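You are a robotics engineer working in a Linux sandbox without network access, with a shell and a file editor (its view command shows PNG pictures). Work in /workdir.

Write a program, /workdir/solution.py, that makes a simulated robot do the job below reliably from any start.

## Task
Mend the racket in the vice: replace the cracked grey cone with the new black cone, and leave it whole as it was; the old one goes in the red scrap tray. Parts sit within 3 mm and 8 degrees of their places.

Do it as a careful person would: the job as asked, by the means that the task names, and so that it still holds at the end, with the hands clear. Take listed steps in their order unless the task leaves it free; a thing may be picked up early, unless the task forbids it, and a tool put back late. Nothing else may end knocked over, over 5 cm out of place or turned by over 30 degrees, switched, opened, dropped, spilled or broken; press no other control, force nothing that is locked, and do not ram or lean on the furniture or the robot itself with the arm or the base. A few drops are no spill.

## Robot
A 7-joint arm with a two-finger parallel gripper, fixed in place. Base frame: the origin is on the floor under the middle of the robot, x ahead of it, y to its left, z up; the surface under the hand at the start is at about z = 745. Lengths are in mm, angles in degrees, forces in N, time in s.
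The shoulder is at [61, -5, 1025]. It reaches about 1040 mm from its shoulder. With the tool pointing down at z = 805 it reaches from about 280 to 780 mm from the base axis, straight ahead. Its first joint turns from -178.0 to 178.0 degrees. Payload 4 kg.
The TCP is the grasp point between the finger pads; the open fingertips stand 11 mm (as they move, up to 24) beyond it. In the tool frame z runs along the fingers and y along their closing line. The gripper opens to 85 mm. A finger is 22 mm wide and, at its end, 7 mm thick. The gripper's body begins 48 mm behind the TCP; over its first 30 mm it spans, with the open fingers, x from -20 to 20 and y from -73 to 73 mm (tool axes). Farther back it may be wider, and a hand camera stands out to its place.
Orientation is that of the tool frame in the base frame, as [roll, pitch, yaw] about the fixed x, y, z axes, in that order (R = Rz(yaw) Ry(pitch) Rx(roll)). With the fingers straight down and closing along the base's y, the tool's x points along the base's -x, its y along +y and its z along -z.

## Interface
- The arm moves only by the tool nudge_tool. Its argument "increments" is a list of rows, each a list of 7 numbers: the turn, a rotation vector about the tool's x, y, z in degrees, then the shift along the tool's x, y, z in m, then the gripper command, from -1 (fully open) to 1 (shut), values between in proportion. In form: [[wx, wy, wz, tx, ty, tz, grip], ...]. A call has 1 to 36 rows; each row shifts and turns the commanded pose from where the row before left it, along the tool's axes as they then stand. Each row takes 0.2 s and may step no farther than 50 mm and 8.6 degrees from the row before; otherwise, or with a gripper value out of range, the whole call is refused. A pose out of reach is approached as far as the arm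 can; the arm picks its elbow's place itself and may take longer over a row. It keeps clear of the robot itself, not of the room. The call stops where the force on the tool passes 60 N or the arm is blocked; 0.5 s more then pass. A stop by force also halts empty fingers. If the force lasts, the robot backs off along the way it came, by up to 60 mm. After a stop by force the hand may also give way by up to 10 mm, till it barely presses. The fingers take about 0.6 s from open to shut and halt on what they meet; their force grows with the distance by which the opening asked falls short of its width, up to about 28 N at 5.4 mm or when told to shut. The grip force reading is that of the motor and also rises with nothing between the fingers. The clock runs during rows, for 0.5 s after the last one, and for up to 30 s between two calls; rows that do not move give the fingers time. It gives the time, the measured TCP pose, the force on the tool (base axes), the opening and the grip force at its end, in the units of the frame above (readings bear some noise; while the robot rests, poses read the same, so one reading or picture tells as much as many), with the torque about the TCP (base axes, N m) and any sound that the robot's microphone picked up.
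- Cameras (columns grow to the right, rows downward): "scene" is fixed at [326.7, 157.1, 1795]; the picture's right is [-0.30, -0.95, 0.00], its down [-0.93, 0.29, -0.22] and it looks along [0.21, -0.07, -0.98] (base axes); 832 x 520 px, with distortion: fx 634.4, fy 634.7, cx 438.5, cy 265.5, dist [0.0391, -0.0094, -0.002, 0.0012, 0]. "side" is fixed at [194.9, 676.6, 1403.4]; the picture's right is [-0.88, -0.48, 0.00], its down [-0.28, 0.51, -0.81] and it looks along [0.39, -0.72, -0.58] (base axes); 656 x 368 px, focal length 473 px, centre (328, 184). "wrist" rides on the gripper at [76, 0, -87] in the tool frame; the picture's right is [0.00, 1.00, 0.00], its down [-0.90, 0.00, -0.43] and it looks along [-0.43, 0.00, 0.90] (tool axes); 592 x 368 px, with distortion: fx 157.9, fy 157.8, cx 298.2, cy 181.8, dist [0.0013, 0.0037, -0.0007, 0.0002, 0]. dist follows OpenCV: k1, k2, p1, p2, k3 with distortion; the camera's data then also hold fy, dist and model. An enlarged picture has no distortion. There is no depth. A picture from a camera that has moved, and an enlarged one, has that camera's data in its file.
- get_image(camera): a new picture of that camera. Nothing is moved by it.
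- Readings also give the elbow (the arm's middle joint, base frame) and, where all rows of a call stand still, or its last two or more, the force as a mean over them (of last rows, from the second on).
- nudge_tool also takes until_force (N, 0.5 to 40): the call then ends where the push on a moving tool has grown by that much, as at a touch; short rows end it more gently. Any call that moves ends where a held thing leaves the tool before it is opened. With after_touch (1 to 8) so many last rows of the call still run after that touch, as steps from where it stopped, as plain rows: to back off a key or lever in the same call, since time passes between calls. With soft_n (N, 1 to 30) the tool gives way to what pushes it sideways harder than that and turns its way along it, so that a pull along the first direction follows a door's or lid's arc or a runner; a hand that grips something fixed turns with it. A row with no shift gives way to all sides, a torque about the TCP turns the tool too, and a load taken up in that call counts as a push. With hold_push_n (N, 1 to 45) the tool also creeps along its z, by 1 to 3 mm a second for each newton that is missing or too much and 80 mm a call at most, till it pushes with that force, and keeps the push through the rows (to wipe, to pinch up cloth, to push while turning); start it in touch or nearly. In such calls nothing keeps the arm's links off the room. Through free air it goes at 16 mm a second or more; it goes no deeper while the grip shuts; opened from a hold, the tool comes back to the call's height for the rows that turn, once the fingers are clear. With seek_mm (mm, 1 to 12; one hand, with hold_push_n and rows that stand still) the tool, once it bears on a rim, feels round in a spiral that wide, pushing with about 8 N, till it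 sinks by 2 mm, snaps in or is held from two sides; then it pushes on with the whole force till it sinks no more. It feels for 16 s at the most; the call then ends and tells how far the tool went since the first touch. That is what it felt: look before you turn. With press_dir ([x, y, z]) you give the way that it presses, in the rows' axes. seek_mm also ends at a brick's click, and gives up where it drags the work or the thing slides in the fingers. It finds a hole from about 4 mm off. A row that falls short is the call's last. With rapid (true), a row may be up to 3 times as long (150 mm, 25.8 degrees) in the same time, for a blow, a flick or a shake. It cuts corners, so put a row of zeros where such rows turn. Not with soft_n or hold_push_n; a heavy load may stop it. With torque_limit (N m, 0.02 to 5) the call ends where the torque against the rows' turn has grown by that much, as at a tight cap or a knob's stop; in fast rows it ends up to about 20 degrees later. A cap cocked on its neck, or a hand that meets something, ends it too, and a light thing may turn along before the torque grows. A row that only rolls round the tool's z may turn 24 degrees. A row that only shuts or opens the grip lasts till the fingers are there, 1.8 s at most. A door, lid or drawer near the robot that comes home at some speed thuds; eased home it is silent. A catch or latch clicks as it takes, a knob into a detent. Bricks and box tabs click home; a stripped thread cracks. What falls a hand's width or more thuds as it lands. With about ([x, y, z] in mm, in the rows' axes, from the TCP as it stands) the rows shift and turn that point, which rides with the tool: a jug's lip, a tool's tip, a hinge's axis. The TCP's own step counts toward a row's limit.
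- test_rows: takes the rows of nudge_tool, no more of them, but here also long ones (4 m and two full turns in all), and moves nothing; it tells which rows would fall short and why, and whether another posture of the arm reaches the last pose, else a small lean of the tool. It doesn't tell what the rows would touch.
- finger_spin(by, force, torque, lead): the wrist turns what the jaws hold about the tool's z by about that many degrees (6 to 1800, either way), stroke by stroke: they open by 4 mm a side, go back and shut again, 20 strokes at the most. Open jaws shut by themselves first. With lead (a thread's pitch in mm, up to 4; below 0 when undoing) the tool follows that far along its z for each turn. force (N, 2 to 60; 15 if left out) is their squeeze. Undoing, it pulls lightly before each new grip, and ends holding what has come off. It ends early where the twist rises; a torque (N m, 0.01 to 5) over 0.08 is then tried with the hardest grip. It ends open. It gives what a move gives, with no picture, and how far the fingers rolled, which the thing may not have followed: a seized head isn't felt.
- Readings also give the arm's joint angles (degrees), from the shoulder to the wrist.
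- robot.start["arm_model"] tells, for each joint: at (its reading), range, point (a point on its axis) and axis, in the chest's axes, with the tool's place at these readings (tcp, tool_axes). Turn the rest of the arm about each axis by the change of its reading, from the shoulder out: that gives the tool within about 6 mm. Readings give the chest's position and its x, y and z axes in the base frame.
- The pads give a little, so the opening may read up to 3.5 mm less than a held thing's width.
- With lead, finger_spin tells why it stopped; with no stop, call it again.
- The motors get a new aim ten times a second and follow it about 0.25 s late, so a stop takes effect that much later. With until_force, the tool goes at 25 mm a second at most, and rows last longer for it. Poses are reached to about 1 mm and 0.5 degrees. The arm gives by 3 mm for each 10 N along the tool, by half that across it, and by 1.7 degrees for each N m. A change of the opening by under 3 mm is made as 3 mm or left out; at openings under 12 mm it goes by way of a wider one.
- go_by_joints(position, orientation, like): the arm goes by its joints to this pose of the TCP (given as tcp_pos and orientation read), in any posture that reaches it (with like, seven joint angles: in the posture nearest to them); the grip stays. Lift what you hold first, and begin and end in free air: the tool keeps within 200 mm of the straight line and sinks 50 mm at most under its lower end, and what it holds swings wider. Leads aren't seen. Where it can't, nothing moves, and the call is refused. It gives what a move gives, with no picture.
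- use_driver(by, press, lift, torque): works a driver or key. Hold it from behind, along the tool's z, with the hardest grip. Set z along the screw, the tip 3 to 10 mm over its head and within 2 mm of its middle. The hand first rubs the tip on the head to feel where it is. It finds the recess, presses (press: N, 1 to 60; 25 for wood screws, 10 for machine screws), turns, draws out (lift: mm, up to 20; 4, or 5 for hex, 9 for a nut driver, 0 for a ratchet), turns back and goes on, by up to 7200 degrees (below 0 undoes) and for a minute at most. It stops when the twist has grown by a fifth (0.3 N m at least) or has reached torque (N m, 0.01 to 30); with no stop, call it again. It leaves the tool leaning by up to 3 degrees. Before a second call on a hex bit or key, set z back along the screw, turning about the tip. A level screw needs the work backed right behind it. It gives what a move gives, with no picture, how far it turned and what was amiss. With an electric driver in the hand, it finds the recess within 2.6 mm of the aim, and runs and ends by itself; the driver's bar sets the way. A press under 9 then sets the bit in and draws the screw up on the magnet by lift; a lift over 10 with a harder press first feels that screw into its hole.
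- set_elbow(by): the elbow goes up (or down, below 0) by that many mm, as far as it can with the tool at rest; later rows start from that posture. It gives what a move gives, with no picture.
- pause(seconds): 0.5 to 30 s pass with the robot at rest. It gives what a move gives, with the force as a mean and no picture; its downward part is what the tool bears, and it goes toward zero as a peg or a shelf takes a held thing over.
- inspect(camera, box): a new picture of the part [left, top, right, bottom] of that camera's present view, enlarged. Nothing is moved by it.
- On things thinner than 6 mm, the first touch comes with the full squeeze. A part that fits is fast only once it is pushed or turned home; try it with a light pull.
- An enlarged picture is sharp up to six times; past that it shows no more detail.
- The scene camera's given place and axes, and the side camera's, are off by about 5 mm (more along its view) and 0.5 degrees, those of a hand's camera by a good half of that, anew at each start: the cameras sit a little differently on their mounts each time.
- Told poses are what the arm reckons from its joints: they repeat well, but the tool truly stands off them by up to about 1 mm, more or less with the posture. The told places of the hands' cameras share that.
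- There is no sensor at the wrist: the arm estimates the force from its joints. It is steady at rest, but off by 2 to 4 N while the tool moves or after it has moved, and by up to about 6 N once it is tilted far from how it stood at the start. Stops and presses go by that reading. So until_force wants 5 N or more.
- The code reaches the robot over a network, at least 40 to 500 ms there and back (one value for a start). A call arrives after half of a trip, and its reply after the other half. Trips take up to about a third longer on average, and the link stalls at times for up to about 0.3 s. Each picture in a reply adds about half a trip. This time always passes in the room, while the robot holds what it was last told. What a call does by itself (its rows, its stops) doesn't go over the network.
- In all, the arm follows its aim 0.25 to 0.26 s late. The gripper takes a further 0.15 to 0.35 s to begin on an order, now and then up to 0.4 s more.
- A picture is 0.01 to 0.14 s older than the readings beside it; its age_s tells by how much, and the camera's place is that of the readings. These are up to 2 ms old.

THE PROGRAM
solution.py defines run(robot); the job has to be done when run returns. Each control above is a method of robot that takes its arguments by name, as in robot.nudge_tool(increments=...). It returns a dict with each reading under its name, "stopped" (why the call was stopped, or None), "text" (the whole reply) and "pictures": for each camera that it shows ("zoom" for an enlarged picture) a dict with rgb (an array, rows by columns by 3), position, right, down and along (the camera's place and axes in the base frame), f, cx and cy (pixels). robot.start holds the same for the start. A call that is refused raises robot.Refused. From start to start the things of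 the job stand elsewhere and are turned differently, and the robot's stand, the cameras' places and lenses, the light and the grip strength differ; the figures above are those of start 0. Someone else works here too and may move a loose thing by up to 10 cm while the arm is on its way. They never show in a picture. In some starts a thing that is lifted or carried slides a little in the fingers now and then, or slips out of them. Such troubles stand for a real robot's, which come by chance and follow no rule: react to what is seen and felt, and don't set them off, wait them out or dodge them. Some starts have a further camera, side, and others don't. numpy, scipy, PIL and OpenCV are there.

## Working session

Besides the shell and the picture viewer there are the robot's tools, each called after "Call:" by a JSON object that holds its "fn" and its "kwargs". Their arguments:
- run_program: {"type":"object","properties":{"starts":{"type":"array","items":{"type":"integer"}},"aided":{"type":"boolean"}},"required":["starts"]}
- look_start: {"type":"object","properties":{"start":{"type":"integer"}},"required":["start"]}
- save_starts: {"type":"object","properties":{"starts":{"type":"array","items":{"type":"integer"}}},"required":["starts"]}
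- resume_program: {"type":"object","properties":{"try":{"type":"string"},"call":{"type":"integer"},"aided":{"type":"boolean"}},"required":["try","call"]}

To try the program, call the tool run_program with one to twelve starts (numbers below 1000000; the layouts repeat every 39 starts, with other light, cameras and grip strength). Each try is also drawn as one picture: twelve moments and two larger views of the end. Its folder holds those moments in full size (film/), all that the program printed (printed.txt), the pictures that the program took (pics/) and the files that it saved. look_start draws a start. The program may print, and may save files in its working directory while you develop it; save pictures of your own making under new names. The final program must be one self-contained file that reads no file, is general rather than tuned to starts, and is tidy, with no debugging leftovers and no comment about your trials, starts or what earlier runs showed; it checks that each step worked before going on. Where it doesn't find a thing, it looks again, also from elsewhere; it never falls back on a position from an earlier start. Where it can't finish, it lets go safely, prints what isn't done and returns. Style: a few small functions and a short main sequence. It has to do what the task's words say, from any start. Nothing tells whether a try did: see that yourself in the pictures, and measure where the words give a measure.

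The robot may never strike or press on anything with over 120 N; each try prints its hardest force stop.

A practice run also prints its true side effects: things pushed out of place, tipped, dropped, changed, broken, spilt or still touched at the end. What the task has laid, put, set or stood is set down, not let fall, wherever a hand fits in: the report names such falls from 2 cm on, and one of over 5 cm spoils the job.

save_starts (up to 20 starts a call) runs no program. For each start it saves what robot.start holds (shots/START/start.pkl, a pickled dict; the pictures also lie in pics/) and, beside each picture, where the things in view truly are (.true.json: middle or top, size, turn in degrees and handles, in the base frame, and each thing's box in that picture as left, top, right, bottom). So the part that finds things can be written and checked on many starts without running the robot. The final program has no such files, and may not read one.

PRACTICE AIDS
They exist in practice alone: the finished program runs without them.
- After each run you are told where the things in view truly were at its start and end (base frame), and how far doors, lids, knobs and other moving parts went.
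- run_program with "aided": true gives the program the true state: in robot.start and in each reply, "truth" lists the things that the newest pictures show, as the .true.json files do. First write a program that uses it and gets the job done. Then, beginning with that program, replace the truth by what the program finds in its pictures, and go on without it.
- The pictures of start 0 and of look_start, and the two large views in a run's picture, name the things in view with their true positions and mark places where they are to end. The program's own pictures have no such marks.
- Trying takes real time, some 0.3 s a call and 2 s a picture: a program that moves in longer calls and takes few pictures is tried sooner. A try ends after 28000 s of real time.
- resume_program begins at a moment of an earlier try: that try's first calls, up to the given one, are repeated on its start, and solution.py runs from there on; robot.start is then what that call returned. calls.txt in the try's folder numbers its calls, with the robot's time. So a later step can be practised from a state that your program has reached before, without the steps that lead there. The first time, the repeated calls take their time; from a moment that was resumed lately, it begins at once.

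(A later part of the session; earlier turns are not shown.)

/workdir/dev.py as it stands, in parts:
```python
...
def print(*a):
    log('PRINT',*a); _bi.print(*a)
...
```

```bash
cd /workdir && sed -n 1,380p solution.py
```

```text
"""Mend the racket: strip the grip off its shaft, scrap the cracked cone, rebuild with the new one.

Poses are 4 x 4 matrices, lengths are in mm. A part's frame lies in the middle of its front face
(the one toward the racket's head), with x along its bore and z through a flat. The shaft's frame
is that of a seated cone. Things are found by fitting their edges to the hand camera's pictures.
"""
from collections import namedtuple
from contextlib import suppress
from itertools import dropwhile, product

import cv2
import numpy as np
from numpy.linalg import inv, norm
from scipy.optimize import differential_evolution
from scipy.spatial.transform import Rotation

TABLE = 745.0
SHAFT_HEIGHT = 59.5
TIP = 213.5
SHOULDER = np.array([61.0, -5.0, 1025.0])
UPPER_ARM, FOREARM, HAND_LENGTH = 421.0, 314.0, 309.5
TRAY_LENGTH, TRAY_WIDTH, TRAY_RIM, TRAY_FLOOR = 120.0, 95.0, 28.0, 4.0
SPREAD = 16.0
STANDOFF = 12.0
MAX_GAP, MAX_ROLL = 3.0, 8.0
GOOD_FIT = 0.2
TRIES = 5


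class Mishap(Exception):
    """A step did not work."""


# ---------------------------------------------------------------- geometry

def shift(x=0.0, y=0.0, z=0.0):
    pose = np.eye(4)
    pose[:3, 3] = x, y, z
    return pose


def turn(order, *degrees):
    pose = np.eye(4)
    pose[:3, :3] = Rotation.from_euler(order, [degrees], degrees=True).as_matrix()[0]
    return pose


def apply(pose, points):
    return points @ np.swapaxes(pose[..., :3, :3], -1, -2) + pose[..., None, :3, 3]


def origin(pose):
    return pose[:3, 3]


def bearing(vector):
    return np.degrees(np.arctan2(vector[1], vector[0]))


def pointing_down(place, heading, tilt=15):
    """Tool pose whose camera looks toward heading, the fingers leaning that way by tilt."""
    return shift(*place) @ turn('ZY', heading, 180 - tilt)


LOOKOUTS = [pointing_down((x, y, TABLE + 335), heading, 0) for x, y, heading in
            [(540, 100, 180), (520, -130, 180), (500, 300, 180), (460, -50, 90), (460, 250, 270)]]


def coordinates(tool):
    """Place, yaw, pitch and roll of the tool, with the yaw that the wrist can take."""
    yaw, pitch, roll = Rotation.from_matrix((tool @ turn('X', 180))[:3, :3]).as_euler('ZYX', degrees=True)
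    arm = bearing(origin(tool) - SHOULDER)
    return np.r_[origin(tool), arm + (yaw - arm + 180) % 360 - 180, pitch, roll]


def tool_at(x, y, z, yaw, pitch, roll):
    return shift(x, y, z) @ turn('ZYX', yaw, pitch, roll + 180)


def apart(one, other):
    """Distance of two tool poses, a degree counting as a millimetre."""
    return norm(coordinates(one) - coordinates(other))


def between(start, goal, step):
    a, b = coordinates(start), coordinates(goal)
    count = int(max(norm((b - a)[:3]) / step, norm((b - a)[3:]) / 7)) + 1
    return [tool_at(*values) for values in np.linspace(a, b, count + 1)]


def increments(path):
    """Turns and shifts that follow a path, in tenths of a degree and of a millimetre without piling up errors."""
    reached = path[0]
    for pose in path[1:]:
        step = inv(reached) @ pose
        turning, shifting = Rotation.from_matrix(step[:3, :3]).as_rotvec(degrees=True).round(1), origin(step).round(1)
        step = shift(*shifting)
        step[:3, :3] = Rotation.from_rotvec(turning, degrees=True).as_matrix()
        reached = reached @ step
        yield np.r_[turning, shifting / 1000].tolist()


def drawn_in(tool, distance):
    """The tool pose, shifted level toward the robot."""
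    way = (SHOULDER - origin(tool))[:2]
    return shift(*way * distance / norm(way)) @ tool


def routes(start, goal):
    """Waypoints that lead up from start and across to over goal; the low and straight routes first."""
    for height in min(start[2, 3], goal[2, 3]) + np.arange(0, 300, 15):
        up, over = (shift(z=max(height - end[2, 3], 0)) @ end for end in (start, goal))
        yield [up, over]
        halfway = tool_at(*(coordinates(up) + coordinates(over)) / 2)
        yield [up, drawn_in(halfway, 100), over]
        yield [up, drawn_in(up, 130), drawn_in(over, 130), over]


def reachable(tool):
    """Whether elbow and wrist stay within their ranges at this pose."""
    wrist = origin(tool) - HAND_LENGTH * tool[:3, 2] - SHOULDER
    span = norm(wrist)
    if tool[2, 2] > -0.65 or not 300 < span < UPPER_ARM + FOREARM - 8:
        return False
    bend = np.arccos((span ** 2 + FOREARM ** 2 - UPPER_ARM ** 2) / (2 * span * FOREARM))
    forearm = turn('ZY', bearing(wrist), np.degrees(bend - np.arcsin(wrist[2] / span)))[:3, 0]
    twist = coordinates(tool)[3] - bearing(origin(tool) - SHOULDER)
    return forearm @ tool[:3, 2] > np.cos(np.radians(110)) and abs(twist) < 160


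def box_points(box, gap=6.0):
    """Points on the faces of a box that is given as its x, y and z ranges."""
    ticks = [np.linspace(low, high, int(abs(high - low) / gap) + 2) for low, high in box]
    points = np.stack(np.meshgrid(*ticks), axis=-1).reshape(-1, 3)
    return points[(points[..., None] == np.array(box)).any(axis=(1, 2))]


# ---------------------------------------------------------------- shapes

def outline(edges, gap=2.0):
    """Points along edges (start, end, normals of the two faces), with directions and normals."""
    rows = []
    for start, end, *normals in edges:
        way = np.subtract(end, start)
        count = max(1, round(norm(way) / gap))
        rows += [[start + way * (k + 0.5) / count, way / norm(way), *normals] for k in range(count)]
    return np.array(rows, np.float32).transpose(1, 0, 2)


def octagon_edges(profile, bores):
    """Edges of an eight-sided part; profile lists (x, width across flats), bores the open ends."""
    def corner(i, k):
        angle, radius = (k + 0.5) * np.pi / 4, profile[i][1] / 2 / np.cos(np.pi / 8)
        return profile[i][0], radius * np.cos(angle), radius * np.sin(angle)

    def facet(i, k):
        if not 0 <= i < len(profile) - 1:
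            return np.sign(i), 0, 0
        run, rise = np.subtract(profile[i + 1], profile[i]) * (1, 0.5)
        return -rise, run * np.cos(k * np.pi / 4), run * np.sin(k * np.pi / 4)

    edges = []
    for i, k in product(range(len(profile)), range(8)):
        edges.append((corner(i, k - 1), corner(i, k), facet(i - 1, k), facet(i, k)))
        if i + 1 < len(profile) and profile[i + 1][0] - profile[i][0] > 3:
            edges.append((corner(i, k), corner(i + 1, k), facet(i, k), facet(i, k + 1)))
    for x in bores:
        rim = [(x, 5 * np.cos(a), 5 * np.sin(a)) for a in np.linspace(0, 2 * np.pi, 17)]
        face = (1 if x else -1, 0, 0)
        edges += [(a, b, face, face) for a, b in zip(rim, rim[1:])]
    return edges


def tray_outline():
    up, edges = (0, 0, 1), []
    for inset in (0, 3):
        x, y = TRAY_LENGTH / 2 - inset, TRAY_WIDTH / 2 - inset
        for s in (-1, 1):
            edges += [((8 - x, s * y, TRAY_RIM), (x - 8, s * y, TRAY_RIM), up, up),
                      ((s * x, 8 - y, TRAY_RIM), (s * x, y - 8, TRAY_RIM), up, up)]
    return outline(edges, 3.0)


def finger_outline():
    """Edges of the fully open finger pads, in the tool's frame."""
    pad = [((9.6, 43.4, 9.5), (9.6, 49.3, 9.5)), ((7.6, 41.9, 9.5), (-6.6, 41.9, 9.5)),
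           ((-9.6, 41.9, 6.5), (-9.6, 41.9, -26.3)), ((9.6, 50, 8.5), (9.6, 50, 2.5)),
           ((-9.6, 42.2, -27.3), (-9.6, 43.9, -27.3))]
    back = (0, 0, -1)
    return outline([(np.multiply(a, (1, s, 1)), np.multiply(b, (1, s, 1)), back, back)
                    for a, b in pad for s in (-1, 1)], 1.0)


def finger_reach(opening):
    """How far the fingertips stand beyond the TCP."""
    return np.sqrt(57.5 ** 2 - (opening / 2 - 5.5) ** 2) - 33.5


def hand_points(opening):
    """Points on the fingers, the gripper's body and its camera, in the tool's frame."""
    tip, inner = finger_reach(opening), opening / 2
    points = [box_points(box, 12) for box in ([(-20, 20), (-73, 73), (-78, -48)],
                                              [(-68, 100), (-22, 22), (-130, -80)],
                                              [(-40, 40), (-45, 45), (-150, -78)])]
    for box in ([(-11, 11), (inner, inner + 8.5), (tip - 38, tip)],
                [(-15, 15), (inner, inner + 34), (-48, tip - 38)]):
        points += [box_points(box), box_points(box) * (1, -1, 1)]
    return np.vstack(points)


Grip = namedtuple('Grip', 'tool width stance')
Misfit = namedtuple('Misfit', 'gap worst_roll mean_roll')


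class Part:
    """A part of the racket's grip: its shape, its seat on the shaft and the ways to hold it."""

    def __init__(self, name, profile, seat, hold, blind=False):
        self.name, self.profile, self.seat = name, profile, seat
        self.length, self.width = profile[-1][0], max(width for _, width in profile)
        half, middle = self.width / 2, self.length / 2
        self.box = [(0, self.length), (-half, half), (-half, half)]
        self.middle, self.flip = shift(middle), shift(self.length) @ turn('Z', 180)
        self.outline = outline(octagon_edges(profile, [0] if blind else [0, self.length]))
        self.lying = shift(-middle, 0, half)
        self.rests = [turn('Z', heading) @ self.lying for heading in range(0, 360, 10)]
        self.rests_on_rim = []
        self.grip, self.upright_grip = self.pinch(hold, 0, 15), self.pinch(hold, 0, 0)
        self.grips = [self.pinch(hold, heading, tilt) for tilt in (15, 0, -15) for heading in (0, 180)]
        if self.length < 60:
            on_rear, on_front = turn('Y', 90) @ shift(-self.length), turn('Y', -90)
            self.rests += [turn('Z', heading) @ end for end in (on_rear, on_front) for heading in (0, 15, 30)]
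            self.grips += [self.pinch(middle, heading, tilt) for tilt in (0, 15, -15) for heading in (90, -90)]
            self.grips += [self.pinch(self.length - 9.1, 0, 45), self.pinch(self.length - 9.1, 180, -45),
                           self.pinch(9.1, 180, 45), self.pinch(9.1, 0, -45),
                           self.pinch(self.length - 1.5, 0, 90)._replace(stance=on_rear),
                           self.pinch(1.5, 180, 90)._replace(stance=on_front)]
        else:
            self.rests_on_rim = [turn('Z', heading) @ shift(z=lift) @ turn('Y', slope) @ self.lying
                                 for heading in range(0, 360, 10) for lift, slope in ((12, 12), (16, 18), (26, 0))]

    def pinch(self, x, heading, tilt):
        """Grip with the fingertips at x, as deep as they go without touching the table."""
        width = self.length if heading % 180 else self.width
        depth = self.width / 2 - 1.3 - 11 * abs(np.sin(np.radians(tilt)))
        return Grip(pointing_down((x, 0, -depth), heading, tilt) @ shift(z=-finger_reach(width)), width, self.lying)


CONE_PROFILE = [(0, 12.8), (20.2, 25), (45, 25)]
OLD_CONE = Part('cracked cone', CONE_PROFILE, seat=0, hold=36)
NEW_CONE = Part('new cone', CONE_PROFILE, seat=0, hold=36)
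COLLAR = Part('collar', [(0, 26), (0.5, 27), (13.5, 27), (14, 26)], seat=45, hold=15.5)
HANDLE = Part('handle', [(0, 23.4), (0.8, 25), (129.3, 25), (130, 23.6)], seat=59, hold=45)
RING = Part('balance ring', [(0, 23), (0.5, 24), (9.5, 24), (10, 23)], seat=189.3, hold=16.5)
CAP = Part('butt cap', [(0, 28.2), (0.9, 30), (20.2, 30), (22, 26.4)], seat=199.5, hold=15, blind=True)
GRIP_PARTS = [COLLAR, HANDLE, RING, CAP]
OLD_GRIP, NEW_GRIP = [OLD_CONE] + GRIP_PARTS, [NEW_CONE] + GRIP_PARTS

# Shaft, ferrule, vice and racket head as boxes in the shaft's frame.
FIXTURE = [[(-70, TIP), (-4, 4), (-4, 4)], [(-12, 0), (-6, 6), (-6, 6)],
           [(-510, -48), (-52, 52), (-60, -43)], [(-510, -68), (-36, 36), (-60, 14)],
           [(-485, -195), (-102, 102), (-9, 9)]]


def racket_outline():
    """The outer edges of the assembled grip, in the shaft's frame."""
    pieces = []
    for part in OLD_GRIP:
        edges = part.outline[:, norm(part.outline[0, :, 1:], axis=1) > 5.5]
        edges[0, :, 0] += part.seat
        pieces.append(edges[:, ::2] if part is HANDLE else edges)
    return np.concatenate(pieces, axis=1)


RACKET_OUTLINE, TRAY_OUTLINE, FINGER_OUTLINE = racket_outline(), tray_outline(), finger_outline()
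TRAY_RESTS = [turn('Z', heading) for heading in range(0, 180, 5)]
TRAY_WALLS = [[(s * 57 - 3, s * 57 + 3), (-47.5, 47.5), (0, TRAY_RIM)] for s in (-1, 1)]
TRAY_WALLS += [[(-60, 60), (s * 44.5 - 3, s * 44.5 + 3), (0, TRAY_RIM)] for s in (-1, 1)]
TRAY_RIMS = [[x, y, (TRAY_RIM - 2, TRAY_RIM)] for x, y, _ in TRAY_WALLS]


# ---------------------------------------------------------------- seeing

class View:
    """A picture with its camera and its field of edges. Pixels are complex numbers."""

    def __init__(self, picture, eye_error=np.zeros(3)):
        self.pose = shift(*picture['position'])
        self.pose[:3, :3] = np.c_[picture['right'], picture['down'], picture['along']]
        self.pose = self.pose @ shift(*eye_error)
        self.focal, self.centre = float(picture['f']), complex(picture['cx'], picture['cy'])
        self.rgb = cv2.GaussianBlur(picture['rgb'].astype(np.float32), (0, 0), 1.0)
        # Squaring doubles an edge's angle, so that it does not matter which side is the brighter.
        field = -((cv2.Sobel(self.rgb, -1, 1, 0) + 1j * cv2.Sobel(self.rgb, -1, 0, 1)) ** 2).sum(axis=2)
        power = np.abs(field) + 1e-6
        # Only the crests of narrow edges count: shadows make wide ones.
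        crest = (power / cv2.dilate(power, np.ones((5, 5)))) ** 2
        narrow = cv2.morphologyEx(power, cv2.MORPH_TOPHAT, np.ones((7, 7))) / power
        field *= crest * narrow ** 2 / (power + 12 * np.median(power))
        self.field = np.dstack([field.real, field.imag]).astype(np.float32)
        self.open = np.ones(power.shape, np.uint8)

    def hide(self, things):
        """Leave out of account what these boxes cover."""
        for pose, box in things:
            pixels = self.project(box_points(np.add(box, (-2, 2)), 500), pose)
            cv2.fillConvexPoly(self.open, cv2.convexHull(np.int32(np.c_[pixels.real, pixels.imag])), 0)
        return self

    def project(self, points, poses=np.eye(4)):
        seen = apply(np.float32(inv(self.pose) @ poses), np.float32(points))
        return self.centre + (seen[..., 0] + 1j * seen[..., 1]) * (self.focal / np.maximum(seen[..., 2], 1))

    def edges(self, blurs):
        blurred = [cv2.GaussianBlur(self.field, (0, 0), b) * np.hypot(1, 1.15 * b) for b in blurs]
        return np.mean(blurred, axis=0, dtype=np.float32) * self.open[..., None]

    def matches(self, edges, model, poses):
        """For each pose and each point of the model: its match with an edge, its weight and its doubled angle."""
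        points, ways, *normals = model
        pixels = self.project(points, poses)
        way = self.project(points + ways, poses) - pixels + 1e-4
        angle = way / way.conj()
        found = sample(edges, pixels).view(np.complex64)[..., 0]
        eye = np.float32(inv(poses) @ self.pose)[:, :3, 3]
        facing = np.any([eye @ normal.T > (points * normal).sum(axis=1) for normal in normals], axis=0)
        weight = facing / facing.sum(axis=1, keepdims=True)
        shown = np.maximum((weight * (found != 0)).sum(axis=1, keepdims=True), 0.6)
        return (found * angle.conj()).real * weight / shown, weight, angle

    def agreement(self, edges, model, poses):
        """For each pose, how well the model's visible edges lie on the picture's."""
        return self.matches(edges, model, poses)[0].sum(axis=1)

    def score(self, model, pose):
        """The agreement of one pose, cut down where all edges that match run the same way."""
        match, weight, angle = self.matches(self.edges([1]), model, pose[None])
        crosswise = (match.sum() - abs((match * angle).sum())) / (1 - abs((weight * angle).sum()))
        return min(match.sum(), 1.5 * crosswise)

    def colours(self):
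        """Masks of what is orange, blue and red, judged against the table's colour."""
        tint = self.rgb / np.median(self.rgb[:len(self.rgb) // 2], axis=(0, 1))
        r, g, b = np.moveaxis(tint / (tint.sum(axis=2, keepdims=True) + 0.2), 2, 0)
        masks = dict(orange=(r - b > 0.24) & (g - b > 0.08), blue=b - r > 0.13,
                     red=(r - g > 0.14) & (g - b < 0.05))
        return {name: mask.astype(np.float32) for name, mask in masks.items()}

    def blobs(self, mask, height):
        """Places at that height of the mask's patches within the arm's reach, with their areas."""
        _, _, stats, pixels = cv2.connectedComponentsWithStats(mask.astype(np.uint8))
        found = []
        for (u, v), count in zip(pixels[1:], stats[1:, cv2.CC_STAT_AREA]):
            ray = self.pose[:3, :3] @ [u - self.centre.real, v - self.centre.imag, self.focal]
            scale = (height - self.pose[2, 3]) / min(ray[2], -1)
            place = origin(self.pose) + ray * scale
            if place[0] > 150 and norm(place - SHOULDER) < 1000:
                found.append((place, count * scale ** 2 * self.focal / abs(ray[2])))
        return sorted(found, key=lambda blob: -blob[1])


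def sample(image, pixels):
    return cv2.remap(image, np.float32(pixels.real), np.float32(pixels.imag), cv2.INTER_LINEAR)


def fit(views, model, pivot, span, local=np.eye(4), blurs=(3, 1)):
    """Best pose, and its score, of a model that stands at local in the frame pivot.

    span tells how far the pivot may shift along and turn about its own axes.
    """
    span = np.array(span, float)
    free = span > 0
    fields = [view.edges(blurs) for view in views]

    def poses(values):
        steps = np.zeros((values.shape[1], 6))
        steps[:, free] = values.T
        moves = np.tile(np.eye(4), (len(steps), 1, 1))
        moves[:, :3, 3] = steps[:, :3]
        moves[:, :3, :3] = Rotation.from_rotvec(steps[:, 3:], degrees=True).as_matrix()
```

```bash
cd /workdir && sed -n 380,740p solution.py
```

```text
        moves[:, :3, :3] = Rotation.from_rotvec(steps[:, 3:], degrees=True).as_matrix()
        return pivot @ moves @ local

    def cost(values):
        return -sum(view.agreement(field, model, poses(values)) for view, field in zip(views, fields))

    result = differential_evolution(cost, list(zip(-span[free], span[free])), strategy='randtobest1bin',
                                    maxiter=60, popsize=14, tol=1e-3, recombination=0.9, seed=0,
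                                    polish=False, init='sobol', updating='deferred', vectorized=True)
    best = poses(result.x[:, None])
    return best[0], np.mean([view.agreement(view.edges([1]), model, best) for view in views])


def guess_shaft(view):
    """Rough shaft pose from the blue collar and the orange handle behind it, or None."""
    masks = view.colours()
    middles = np.linspace(HANDLE.seat + 10, RING.seat - 10, 12)[:, None] * (1, 0, 0)
    poses = np.array([shift(*place) @ turn('Z', heading) @ inv(shift(COLLAR.seat) @ COLLAR.middle)
                      for place, area in view.blobs(masks['blue'], TABLE + SHAFT_HEIGHT) if area > 100
                      for heading in range(0, 360, 2)])
    if not len(poses):
        return None
    cover = sample(cv2.GaussianBlur(masks['orange'], (0, 0), 2), view.project(middles, poses)).mean(axis=1)
    return poses[cover.argmax()] if cover.max() > 0.5 else None


def fit_resting(view, model, rests, place, reach):
    """Best pose, and its score, of a thing that rests in one of these ways within reach of a place."""
    edges, rough = view.edges([2.5]), []
    sparse = model[:, ::model.shape[1] // 150 + 1]
    ticks = np.linspace(-reach, reach, 21)
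    spots = np.array([shift(*place + (x, y, 0)) for x, y in product(ticks, ticks)])
    for rest in rests:
        scores = view.agreement(edges, sparse, spots @ rest)
        rough.append((scores.max(), spots[scores.argmax()], rest))
    rough.sort(key=lambda found: -found[0])
    poses = [fit([view], model, spot, [5, 5, 0, 0, 0, 10], rest)[0] for _, spot, rest in rough[:6]]
    return max(((pose, view.score(model, pose)) for pose in poses), key=lambda found: found[1])


# ---------------------------------------------------------------- the arm

class Arm:
    """Moves to tool poses and takes pictures with the hand's camera."""

    def __init__(self, robot):
        self.robot, self.reading = robot, robot.start
        self.aim, self.jaws, self.snapped = self.tool, -1.0, False
        self.camera = View(robot.start['pictures']['wrist'])
        self.to_camera = self.tool
        self.eye_error = np.zeros(3)

    @property
    def tool(self):
        return shift(*self.reading['tcp_pos']) @ turn('xyz', *self.reading['orientation'])

    @property
    def opening(self):
        return self.reading['opening']

    @property
    def wrist_flipped(self):
        return self.reading['joint angles'][5] < 0

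    def swing(self, goal):
        """Go by joints into a posture that leaves the wrist room both ways."""
        x, y, z, yaw, pitch, roll = coordinates(goal).tolist()
        base = float(bearing(origin(goal) - SHOULDER))
        self.reading = self.robot.go_by_joints(position=[x, y, z], orientation=[roll + 180, pitch, yaw],
                                               like=[base, 35, 0, 75, 0, 70, yaw - base])
        self.aim = goal

    def move(self, goal, step=30, **guard):
        """Go straight to goal; False if the move was stopped on its way."""
        rows = [[*row, self.jaws] for row in increments(between(self.aim, goal, step))]
        for first in range(0, len(rows), 36):
            self.reading = self.robot.nudge_tool(increments=rows[first:first + 36], **guard)
            self.snapped |= 'snap' in self.reading['text']
            stopped = bool(self.reading['stopped']) or 'out of reach' in self.reading['text']
            if stopped:
                goal = min(between(self.aim, goal, 0.5), key=lambda pose: apart(pose, self.tool))
                break
        # Rows add up from the robot's last aim, which is not told: keep the estimate of it from drifting.
        trust = 1.0 if apart(goal, self.tool) > 3.5 else 0.15
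        if stopped or norm(self.reading['wrist_force']) < 4:
            goal = tool_at(*coordinates(goal) + trust * (coordinates(self.tool) - coordinates(goal)))
        self.aim = goal
        return not stopped

    def set_jaws(self, opening):
        self.jaws = float(np.clip(1 - 2 * opening / 85, -1, 1))
        self.reading = self.robot.nudge_tool(increments=[[0.0] * 6 + [self.jaws]] * 2)

    def pixel(self, place):
        """Where the hand's camera shows a place, and how many pixels a millimetre takes there."""
        seen = self.to_camera @ inv(self.tool) @ shift(*place)
        return self.camera.project([(0, 0, 0)], seen)[0], self.camera.focal / norm(origin(seen - self.camera.pose))

    def look(self, place=None, radius=60):
        """Picture of the whole view, or enlarged to show that radius around a place."""
        half = middle = np.array(self.camera.rgb.shape[1::-1]) / 2
        if place is not None:
            pixel, scale = self.pixel(place)
            size, half = 2 * half, half * np.clip(radius * scale / half[1], 1 / 6, 1)
            middle = np.clip([pixel.real, pixel.imag], half, size - half)
        reply = self.robot.inspect(camera='wrist', box=np.r_[middle - half, middle + half].astype(int).tolist())
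        return View(reply['pictures']['zoom'], self.eye_error)


# ---------------------------------------------------------------- the bench

def roomiest(options, room, enough):
    """The first option with enough room, or else the one with the most; and its room."""
    best = None, -np.inf
    for option in options:
        gap = room(option)
        if best[0] is None or gap > best[1]:
            best = option, gap
        if gap >= enough:
            break
    return best


class Bench:
    """Where things are believed to be, and what room they leave for the hand."""

    def __init__(self):
        self.shaft = self.tray = None
        self.where = {}
        self.blocked = []

    def side(self):
        """The sign of the robot's side in the shaft's frame."""
        return np.sign(inv(self.shaft)[1, 3])

    def along(self, x, y=0.0, z=0.0):
        """A pose in the shaft's frame, with y counted toward the robot."""
        return self.shaft @ shift(x, y * self.side(), z)

    def heading(self):
        return bearing(self.shaft[:3, 0])

    def middle(self, part):
        return origin(self.where[part] @ part.middle)

    def on_shaft(self, part):
        x, y, z = origin(inv(self.shaft) @ self.where[part])
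        return x < TIP and np.hypot(y, z) < 12

    def in_tray(self, place, margin=0):
        if self.tray is None:
            return False
        x, y, _ = apply(inv(self.tray), place[None])[0]
        return abs(x) < TRAY_LENGTH / 2 + margin and abs(y) < TRAY_WIDTH / 2 + margin

    def ground(self, place):
        return np.r_[place[:2], TABLE + TRAY_FLOOR * self.in_tray(place)]

    def things(self, without=None, walls=TRAY_WALLS):
        """Poses and boxes of the fixture, the parts and the tray's walls."""
        found = [(self.shaft, box) for box in FIXTURE]
        found += [(pose, part.box) for part, pose in self.where.items() if part is not without]
        return found + [(self.tray, wall) for wall in walls if self.tray is not None]

    def leaflet(self):
        """Boxes that step back like the leaflet, as near behind racket, parts and tray as it could stand."""
        points = [apply(pose, part.outline[0, ::4]) for part, pose in self.where.items()]
        points += [] if self.tray is None else [apply(self.tray, TRAY_OUTLINE[0])]
        foot = max(55, *(np.vstack(points) - origin(self.shaft)) @ origin(self.along(0, -1) - self.shaft)) + 5
        return [(self.along(100, -foot - rise / 2 - 100, rise - 25), [(-500, 500), (-100, 100), (-35, 35)])
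                for rise in (0, 70, 140, 210)]

    def room(self, points, without=None):
        """The least gap that points leave to the obstacles when they come down from above."""
        if self.shaft is None:
            return np.inf
        gaps = []
        for pose, box in self.things(without) + self.leaflet():
            low, high = np.transpose(box)
            level = apply(pose, (low + high)[None] / 2)[0, 2]
            local = apply(inv(pose), np.maximum(points, (-np.inf, -np.inf, level)))
            gaps.append(np.maximum(low - local, local - high).max(axis=1).min())
        return min(gaps)

    def room_to_hold(self, part, pose, grip):
        tool = pose @ grip.tool
        if not (reachable(tool) and reachable(shift(z=80) @ tool)) or any(apart(tool, b) < 15 for b in self.blocked):
            return -np.inf
        hand = apply(tool, hand_points(grip.width + SPREAD))
        if hand[:, 2].min() < TABLE - 8:
            return -np.inf
        return self.room(np.vstack([hand, apply(pose, part.outline[0, ::4])]), part)

    def table_spots(self):
        """Spots on the table before the shaft's end, the nearest first."""
        offsets = sorted(product(range(-90, 200, 35), range(100, 290, 35)), key=norm)
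        return [shift(*self.ground(origin(self.along(TIP + x, y)))) @ turn('Z', self.heading()) for x, y in offsets]

    def tray_spots(self):
        """Spots in the tray, the most central first."""
        offsets = sorted(product(range(-32, 33, 8), range(-24, 25, 8)), key=norm)
        return [shift(*origin(self.tray @ shift(x, y, TRAY_FLOOR))) @ turn('Z', self.heading() + swing)
                for x, y in offsets for swing in sorted(range(-180, 180, 18), key=abs)]

    def best_spot(self, part, grip, spots, enough):
        """The pose in which to set a part down with this grip, and the room there."""
        poses = [spot @ grip.stance for spot in spots]
        return roomiest(poses, lambda pose: self.room_to_hold(part, pose, grip), enough)

    def best_roll(self, part, grip):
        """Of the eight poses that are alike for the part, the one that suits this grip; and its room."""
        poses = [self.where[part] @ turn('X', 45 * k) for k in range(8)]
        return roomiest(poses, lambda pose: self.room_to_hold(part, pose, grip), np.inf)

    def strays(self, view, without):
        """Places at which the picture shows edges that nothing known accounts for."""
        busy = np.uint8(norm(view.hide(self.things(without)).edges([1]), axis=2) > 0.35)
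        blobs = view.blobs(cv2.morphologyEx(busy, cv2.MORPH_CLOSE, np.ones((7, 7))), TABLE + 12)
        return [place for place, area in blobs if 250 < area < 8000 and self.room(place[None], without) > -8]

    def around(self, part):
        """Places to which a part may have rolled or been moved since it was last seen."""
        offsets = [(x, y, 0) for x, y in product(range(-120, 121, 40), repeat=2) if np.hypot(x, y) < 130]
        return [self.ground(self.middle(part) + offset) + (0, 0, 12) for offset in offsets if part in self.where]


# ---------------------------------------------------------------- the job

class Job:
    """The steps of the repair. Each raises Mishap where it finds that it has not worked."""

    def __init__(self, robot):
        self.arm, self.bench = Arm(robot), Bench()
        self.held = self.grip = None
        self.seated = set()
        self.exits = []
        self.misfits = {}
        self.rebuilds_left, self.levellings_left = 2, 10

    # Moving

    def move(self, goal, step=30, **guard):
        arrived = self.arm.move(goal, step, **guard)
        if self.held:
            part = self.held
            self.bench.where[part] = self.arm.tool @ inv(self.grip.tool)
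            if self.arm.opening < self.grip.width - 6:
                self.held, self.bench.blocked = None, []
                raise Mishap(f'the {part.name} slipped out of the fingers')
        return arrived

    def place(self, pose, step=30, **guard):
        """Move the held part to a pose."""
        return self.move(pose @ self.grip.tool, step, **guard)

    def travel(self, goal):
        """Go by the lowest route that clears the things on the way and stays within reach."""
        body = hand_points(self.arm.opening)
        if self.held:
            body = np.vstack([body, apply(inv(self.grip.tool), self.held.outline[0, ::4])])

        def room(route):
            poses = [pose for leg in zip(route, route[1:]) for pose in between(*leg, 20)]
            sweep = np.vstack([apply(pose, body) for pose in poses])
            gap = min(self.bench.room(sweep, self.held), sweep[:, 2].min() - TABLE - TRAY_RIM)
            return gap if all(map(reachable, poses)) else min(gap, 4)

        for waypoint in roomiest(routes(self.arm.aim, goal), room, 10)[0] + [goal]:
            if apart(waypoint, self.arm.aim) > 1.5 and not (self.move(waypoint) or self.move(waypoint, 10)):
                raise Mishap('the arm could not go where it should')

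    def hover(self, place, heading):
        """Take the camera over a place, if possible looking toward heading; whether there is room for it."""
        poses = [drawn_in(pointing_down(place + (0, 0, height), way), back) @ shift(-10)
                 for way in (heading, self.bench.heading(), 150) for back in (0, 40, 80, 130) for height in (85, 120)]
        body = hand_points(self.arm.opening)
        pose, room = roomiest(filter(reachable, poses), lambda pose: self.bench.room(apply(pose, body), self.held), 15)
        if room > 5:
            self.travel(pose)
        return room > 5

    # Finding

    def survey(self):
        """Pictures of the table from one high place after another."""
        for lookout in LOOKOUTS:
            self.travel(lookout)
            yield self.arm.look()

    def calibrate(self):
        """Learn where the camera truly sits from a picture of the open fingers over bare table."""
        for x, y in ((60, 130), (120, 200), (0, 200)):
            self.travel(pointing_down(origin(self.bench.along(TIP + x, y, 150)), self.bench.heading(), 0))
            view = self.arm.look(origin(self.arm.tool), 55)
            fingers, score = fit([view], FINGER_OUTLINE, self.arm.tool, [10, 10, 12, 0, 0, 1.2])
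            if score > 2 * GOOD_FIT:
                self.arm.eye_error += view.pose[:3, :3].T @ origin(self.arm.tool - fingers)
                return
        raise Mishap('the fingers could not be made out in the picture')

    def view_racket(self):
        views = []
        for x, y in ((60, 0), (140, 50), (TIP, 0)):
            self.travel(pointing_down(origin(self.bench.along(x + 10, y, 90)), self.bench.heading()))
            views.append(self.arm.look(origin(self.bench.along(x - 20)), 75))
        return views

    def find_racket(self):
        self.arm.set_jaws(85)
        self.arm.swing(LOOKOUTS[0])
        for view in self.survey():
            guess = guess_shaft(view)
            if guess is None:
                continue
            self.believe_shaft(guess)
            self.calibrate()
            views = self.view_racket()
            shaft, score = fit(views, RACKET_OUTLINE, guess @ shift(130), [20, 15, 6, 0, 0, 8], shift(-130), (6, 3, 1))
            shaft, score = fit(views, RACKET_OUTLINE, shaft @ shift(130), [8, 2, 4, 0, 0, 1.5], shift(-130), (2, 1))
            if score > GOOD_FIT:
                self.seated = set(OLD_GRIP)
                return self.believe_shaft(shaft)
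        raise Mishap('the racket was not found')

    def believe_shaft(self, shaft):
        self.bench.shaft = shaft
        self.bench.where = {part: shaft @ shift(part.seat) for part in OLD_GRIP}

    def see_tray(self, place):
        """Fit the tray's rim around the red patch that is nearest to a place."""
        view = self.arm.look(place, 170)
        patches = [spot for spot, area in view.blobs(view.colours()['red'], TABLE + 15) if area > 800]
        if not patches:
            return False
        spot = min(patches, key=lambda spot: norm(spot - place))
        tray, score = fit_resting(view, TRAY_OUTLINE, TRAY_RESTS, np.r_[spot[:2], TABLE], 40)
        if score > GOOD_FIT:
            self.bench.tray = tray
        return score > GOOD_FIT

    def find_tray(self):
        for view in self.survey():
            if any(self.see_tray(place) for place, area in view.blobs(view.colours()['red'], TABLE + 15)[:2]):
                return
        raise Mishap('the scrap tray was not found')

    def check_tray(self):
        """Look at the tray from close by, since it may have been moved."""
        place = origin(self.bench.tray)
        if not (self.hover(place + (0, 0, 40), self.bench.heading()) and self.see_tray(place)):
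            self.find_tray()

    def see_part(self, part, place):
        """Best fit of a part that rests near a place, and its score."""
        view = self.arm.look(place, 50 + part.length / 2).hide(self.bench.things(part, TRAY_RIMS))
        rests = part.rests + (part.rests_on_rim if self.bench.in_tray(place, 40) else [])
        pose, score = fit_resting(view, part.outline, rests, self.bench.ground(place), 18 + part.length / 6)
        if part in self.bench.where and part.profile is not CONE_PROFILE:
            pose = max(pose, pose @ part.flip, key=lambda either: either[:3, 0] @ self.bench.where[part][:3, 0])
        return pose, score
```

```bash
cd /workdir && sed -n 740,1060p solution.py
```

```text
    def see_on_shaft(self, part, x, slide):
        """Where along the shaft a part is, within slide of x, and how far it is turned; None if it is not there."""
        rear = part.outline[:, part.outline[0, :, 0] >= part.length - 45]
        focus = origin(self.bench.along(x + rear[0, :, 0].mean()))
        self.hover(focus, self.bench.heading())
        view = self.arm.look(focus, 45)
        pose, score = fit([view], rear, self.bench.along(x), [slide, 2, 1.5, 23, 0, 0], blurs=(3, 2, 1))
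        pose = inv(self.bench.shaft) @ pose
        return (pose[0, 3], bearing(pose[1:3, 1])) if score > 0.7 * GOOD_FIT else None

    def confirm(self, part):
        """Look closely where the part is believed to be; whether it is there or near by."""
        believed = self.bench.where[part]
        if self.bench.on_shaft(part):
            seen = self.see_on_shaft(part, max(origin(inv(self.bench.shaft) @ believed)[0], part.seat), 12)
            if seen:
                self.bench.where[part] = self.bench.along(seen[0]) @ turn('X', np.clip(seen[1], -12, 12))
                return True
        place = self.bench.ground(self.bench.middle(part)) + (0, 0, part.width / 2)
        for swing in (0, 90, -90):
            if self.hover(place, bearing(believed[:3, 0]) + swing):
                pose, score = self.see_part(part, place)
                if score > GOOD_FIT:
                    self.bench.where[part] = pose
                    return True
        return False

    def locate(self, part):
        if part in self.seated or part in self.bench.where and self.confirm(part):
            return
        for view in self.survey():
            view.open[int(self.arm.pixel(origin(self.arm.tool @ shift(12, 0, 26)))[0].imag):] = 0
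            for places in (self.bench.strays(view, part)[:8], self.bench.around(part)):
                sightings = [self.see_part(part, place) for place in places]
                pose, score = max(sightings, key=lambda found: found[1], default=(None, 0))
                if score > GOOD_FIT:
                    self.bench.where[part] = pose
                    if self.confirm(part):
                        return
                    break
        raise Mishap(f'the {part.name} was not found')

    # Handling

    def descend(self, tool, force, slack):
        """Come down to a tool pose from above, stopping at a touch. A pose that fails is not chosen again."""
        self.bench.blocked.append(tool)
        self.travel(shift(z=45) @ tool)
        for limit in (force, force + 4):
            self.move(tool, 5, until_force=limit)
            if norm(origin(self.arm.tool - tool)) < slack:
                del self.bench.blocked[-1]
                return
        raise Mishap('the hand met something on its way down')

    def pick(self, part, pose, grip):
        self.arm.set_jaws(grip.width + SPREAD)
        self.descend(pose @ grip.tool, 10, 5)
        self.seated.discard(part)
        self.arm.set_jaws(0)
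        if abs(self.arm.opening - grip.width) > 3:
            raise Mishap(f'the fingers missed the {part.name}')
        self.held, self.grip = part, grip

    def release(self):
        self.arm.set_jaws(min(self.arm.opening + SPREAD, 85))
        self.held = None
        self.move(shift(z=45) @ self.arm.aim, 15)
        if self.arm.wrist_flipped:
            with suppress(Mishap):
                self.travel(LOOKOUTS[0])
            self.arm.swing(LOOKOUTS[0])

    def measure_grip(self):
        """See how the held part sits in the fingers, as it may have slid."""
        part, tool = self.held, self.arm.tool
        pivot = tool @ shift(z=12)
        local = inv(pivot) @ tool @ inv(self.grip.tool)
        view = self.arm.look(origin(pivot @ local @ shift(5)), 42)
        pose, score = fit([view], part.outline, pivot, [10, 1.2, 10, 0, 14, 0], local, (2, 1))
        if score > GOOD_FIT * 0.8:
            grip = inv(pose) @ tool
            self.grip = self.grip._replace(tool=shift(y=-grip[1, 3]) @ grip)
            self.bench.where[part] = pose
        return score > GOOD_FIT * 0.8

    def draw_off(self, part, grip):
        """Take a part off the shaft; where it comes off tells exactly where the shaft's tip is."""
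        pose = self.bench.where[part]
        self.pick(part, pose, grip)
        if part is CAP:
            self.place(pose @ shift(10), 1)
        elif origin(inv(self.bench.shaft) @ pose)[0] < TIP - 8:
            self.place(self.bench.along(TIP - 8), 10)
        at_tip = self.arm.tool
        if not self.place(self.bench.along(TIP + STANDOFF), 6):
            raise Mishap(f'the {part.name} would not come off')
        if self.measure_grip():
            self.exits.append(origin(inv(self.bench.shaft) @ at_tip @ inv(self.grip.tool))[1:])

    def take(self, part, spots):
        """Get a part into the hand, by a grip with which it can be laid on one of the spots."""
        def room_there(grip):
            return self.bench.best_spot(part, grip, spots, 5)[1]

        def room(grip):
            here = self.bench.best_roll(part, grip)[1]
            return min(here, room_there(grip)) if here > -10 else here

        if self.bench.on_shaft(part):
            return self.draw_off(part, roomiest([part.grip, part.upright_grip], room_there, 5)[0])
        if self.bench.in_tray(self.bench.middle(part)):
            self.check_tray()
        grip, gap = roomiest(part.grips, room, 5)
        if gap < -10:
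            raise Mishap(f'the {part.name} lies where the hand cannot take it')
        self.pick(part, self.bench.best_roll(part, grip)[0], grip)

    def lay(self, spots, enough):
        """Set the held part down on the best of the spots, and let go."""
        part = self.held
        spot, room = self.bench.best_spot(part, self.grip, spots, enough)
        if room < 0:
            raise Mishap(f'there is no room to lay the {part.name} down')
        self.descend(shift(z=-1) @ spot @ self.grip.tool, 8, 12)
        self.bench.where[part] = spot
        self.release()

    def make_handy(self, part):
        """Lay a part over till it can be taken by the grip for the shaft; its pose for that grip."""
        for needed in (4, 4, 0):
            pose, room = self.bench.best_roll(part, part.grip)
            if room >= needed:
                return pose
            self.take(part, self.bench.table_spots())
            self.lay(self.bench.table_spots(), 25)
            self.locate(part)
        raise Mishap(f'the {part.name} lies awkwardly')

    def enter(self):
        """Get the held part's bore over the shaft's tip, feeling around it if need be."""
        tip = self.bench.shaft @ shift(TIP, *np.median(self.exits or [(0, 0)], axis=0))
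        self.travel(tip @ shift(STANDOFF + 10) @ self.grip.tool)
        self.place(tip @ shift(STANDOFF), 5)
        for y, z in ((0, 0), (0, 0), (0, 2.5), (0, -2.5), (2.5, 0), (-2.5, 0)):
            self.measure_grip()
            self.place(tip @ shift(STANDOFF - 5, y, z), 3)
            self.place(tip @ shift(-16, y, z), 2, until_force=18)
            if origin(inv(tip) @ self.bench.where[self.held])[0] < -6:
                return tip @ shift(-TIP, y, z)
            self.place(tip @ shift(STANDOFF, y, z), 5)
        if self.held is CAP:
            # Its closed end may be in front: it is to be laid down the other way round.
            self.grip = self.grip._replace(tool=CAP.flip @ self.grip.tool)
        raise Mishap(f'the {self.held.name} would not go onto the shaft')

    def snap_home(self, line):
        """Push the held cap along a line till it snaps in."""
        self.arm.snapped = False
        for force in (30, 40, 40):
            self.place(line @ shift(CAP.seat - force), 2, until_force=force)
            if self.arm.snapped:
                return
        raise Mishap('the butt cap would not snap in')

    def slide_home(self, line):
        """Push the held part along a line till it bears on its seat."""
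        part = self.held
        self.place(line @ shift(part.seat + 8), 6, until_force=25)
        for beyond in (6, 10, 14):
            self.place(line @ shift(part.seat - beyond), 2, until_force=30)
            if origin(inv(line) @ self.bench.where[part])[0] < part.seat + 2.5:
                return self.settle(line @ shift(part.seat - 2))
        raise Mishap(f'the {part.name} would not go home')

    def settle(self, seat):
        """Rest the held part on one side of its bore, turned a little against the way it rolls from there."""
        for y, z in ((-2, -1), (0, -4)):
            aside = origin(self.bench.along(0, y, z) - self.bench.shaft)
            self.place(shift(*aside) @ seat @ turn('X', -3 * self.bench.side()), 2)

    def stroke(self, part, roll):
        """Roll a seated part back with a corner of the shut fingers on its top, then nudge it against its seat."""
        hand = turn('X', -14 * self.bench.side()) @ pointing_down((0, 0, 0), 0, -20)
        corners = apply(hand, np.array(list(product((-10, 10), (-7, 7), [finger_reach(0)]))))
        hand = shift(*-corners[corners[:, 2].argmin()]) @ hand
        top = self.bench.along(part.seat + max(part.length / 2, part.length - 13), 0, part.width / 2)
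        way = np.radians(roll) * (part.width / 2 - 2)

        def go(x, y, z, step=1):
            self.move(top @ shift(x, y, z) @ hand, step)
            return origin(inv(top) @ self.arm.tool) - origin(hand)

        self.arm.set_jaws(0)
        self.travel(top @ shift(0, -way, 12) @ hand)
        go(0, -way, 1.5, 3)
        for depth in (2, 3, 4):
            _, start, height = go(0, -way, -depth)
            if height > 1 - depth:
                break
        aim, short = start, way
        for _ in range(3):
            aim += short
            short = start + way - go(0, aim, -depth, 0.7)[1]
            if abs(short) < 0.2:
                break
        go(-3, aim, -depth)
        go(-6, aim, 12, 20)
        self.arm.set_jaws(60)

    def let_go(self):
        """Leave what is held on the shaft or on the table, and take the hand up."""
        for _ in range(3):
            if self.held and not self.bench.on_shaft(self.held):
                with suppress(Mishap):
                    return self.lay(self.bench.table_spots(), 25)
        if self.held and not self.bench.on_shaft(self.held):
            self.arm.move(shift(z=TABLE - self.arm.aim[2, 3]) @ self.arm.aim, 5, until_force=8)
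        self.release()

    # Steps

    def park(self, part):
        self.locate(part)
        if self.bench.on_shaft(part) or self.bench.in_tray(self.bench.middle(part), 15):
            self.take(part, self.bench.table_spots())
            self.lay(self.bench.table_spots(), 25)
            self.locate(part)

    def scrap(self, part):
        self.locate(part)
        if self.bench.on_shaft(part) or not self.bench.in_tray(self.bench.middle(part)):
            self.take(part, self.bench.tray_spots())
            self.check_tray()
            self.lay(self.bench.tray_spots(), 12)
            self.check_tray()
            self.locate(part)
        if not self.bench.in_tray(self.bench.middle(part)):
            raise Mishap(f'the {part.name} is not in the tray')

    def mount(self, part):
        self.locate(part)
        if self.bench.on_shaft(part):
            self.pick(part, self.bench.where[part], part.grip)
            line = self.bench.shaft
        else:
            self.pick(part, self.make_handy(part), part.grip)
            line = self.enter()
        (self.snap_home if part is CAP else self.slide_home)(line)
        self.release()
        self.bench.where[part] = self.bench.along(part.seat)
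        self.seated.add(part)

    def misfit(self, part):
        """How far a part is from its seat, and the angles that it shows while it rocks on the shaft."""
        places, rolls = np.transpose([self.see_on_shaft(part, part.seat, 6) or (np.inf, 0) for _ in range(3)])
        return Misfit(abs(np.median(places) - part.seat), abs(rolls).max(), (rolls.min() + rolls.max()) / 2)

    def level(self, part):
        """Stroke a seated part till its flats are level, as they were."""
        for _ in range(TRIES):
            misfit = self.misfit(part)
            if misfit.gap > MAX_GAP or misfit.worst_roll < MAX_ROLL - 2.5:
                return
            self.stroke(part, misfit.mean_roll)

    def inspect(self):
        """Check the whole grip; the steps that put right what is amiss."""
        self.misfits = {part: self.misfit(part) for part in NEW_GRIP}
        loose = list(dropwhile(lambda part: self.misfits[part].gap <= MAX_GAP, NEW_GRIP))
        rolled = list(dropwhile(lambda part: self.misfits[part].worst_roll < MAX_ROLL - 1.5, NEW_GRIP[:-1]))
        if loose and self.rebuilds_left:
            self.rebuilds_left -= 1
            self.seated -= set(loose)
            return self.stripping(loose) + self.building(loose)
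        if rolled and self.levellings_left:
            self.levellings_left -= 1
            return [(self.level, part) for part in rolled] + [(self.inspect,)]

    def report(self):
        for part, (gap, roll, _) in self.misfits.items():
            if gap > MAX_GAP:
                print(f'Not done: the {part.name} is not on its seat.')
            elif roll > MAX_ROLL:
                print(f'Not done: the {part.name} is turned by {roll:.0f} degrees.')
        gap, roll, _ = np.max(list(self.misfits.values()), axis=0)
        if gap <= MAX_GAP and roll <= MAX_ROLL:
            print(f'Done: the parts sit within {gap:.1f} mm and {roll:.1f} degrees, the old cone is in the tray.')

    def stripping(self, parts):
        return [(self.park, part) for part in reversed(parts)]

    def building(self, parts):
        return [(self.mount, part) for part in parts] + [(self.inspect,)]

    def persist(self, step, *parts):
        """Do a step, and do it again from a fresh look where it goes wrong; any steps that it calls for."""
        for tries_left in reversed(range(TRIES)):
            try:
                return step(*parts) or []
            except (Mishap, self.arm.robot.Refused) as mishap:
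                print(f'{step.__name__}: {mishap}')
                self.let_go()
                if not tries_left:
                    raise


def run(robot):
    job = Job(robot)
    steps = [(job.find_racket,), (job.find_tray,), (job.locate, NEW_CONE)]
    steps += job.stripping(GRIP_PARTS) + [(job.scrap, OLD_CONE)] + job.building(NEW_GRIP)
    try:
        while steps:
            steps[:1] = job.persist(*steps[0])
        job.report()
    except (Mishap, robot.Refused) as reason:
        print(f'Stopped: {reason}. Not done:',
              ', '.join(' '.join([step.__name__] + [part.name for part in parts]) for step, *parts in steps))
```

```bash
cd /workdir && ls runs/058_start2020 runs/058_start2020/film; ls runs/058_start2020/pics | tail -12; ls runs/058_start2023/pics | tail -12
```

```text
runs/058_start2020:
calls.txt
film
film.png
pics
printed.txt
solution.py

runs/058_start2020/film:
00_0s.png
01_26s.png
02_54s.png
03_73s.png
04_93s.png
05_120s.png
06_143s.png
07_186s.png
08_227s.png
09_266s.png
10_336s.png
11_384s.png
237_zoom.json
237_zoom.png
238_zoom.json
238_zoom.png
239_zoom.json
239_zoom.png
241_zoom.json
241_zoom.png
242_zoom.json
242_zoom.png
243_zoom.json
243_zoom.png
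243_zoom.json
243_zoom.png
244_zoom.json
244_zoom.png
245_zoom.json
245_zoom.png
247_zoom.json
247_zoom.png
248_zoom.json
248_zoom.png
249_zoom.json
249_zoom.png
```

```bash
cd /workdir && python3 - <<'E'
import glob, cv2, numpy as np
rows=[]
for s in (2020,2023):
    fs=sorted(glob.glob(f'runs/058_start{s}/pics/*_zoom.png'))[-15:]
    ims=[cv2.imread(f) for f in (fs[2],fs[5],fs[14])]
    print(s,[fs[2],fs[5],fs[14]],[i.shape for i in ims])
    ims=[cv2.resize(i,(592,368)) for i in ims]
    rows.append(np.hstack(ims))
cv2.imwrite('/tmp/chk.png',np.vstack(rows))
E
```

```text
2020 ['runs/058_start2020/pics/226_zoom.png', 'runs/058_start2020/pics/231_zoom.png', 'runs/058_start2020/pics/243_zoom.png'] [(373, 592, 3), (373, 592, 3), (373, 592, 3)]
2023 ['runs/058_start2023/pics/232_zoom.png', 'runs/058_start2023/pics/236_zoom.png', 'runs/058_start2023/pics/249_zoom.png'] [(373, 592, 3), (373, 592, 3), (373, 592, 3)]
```

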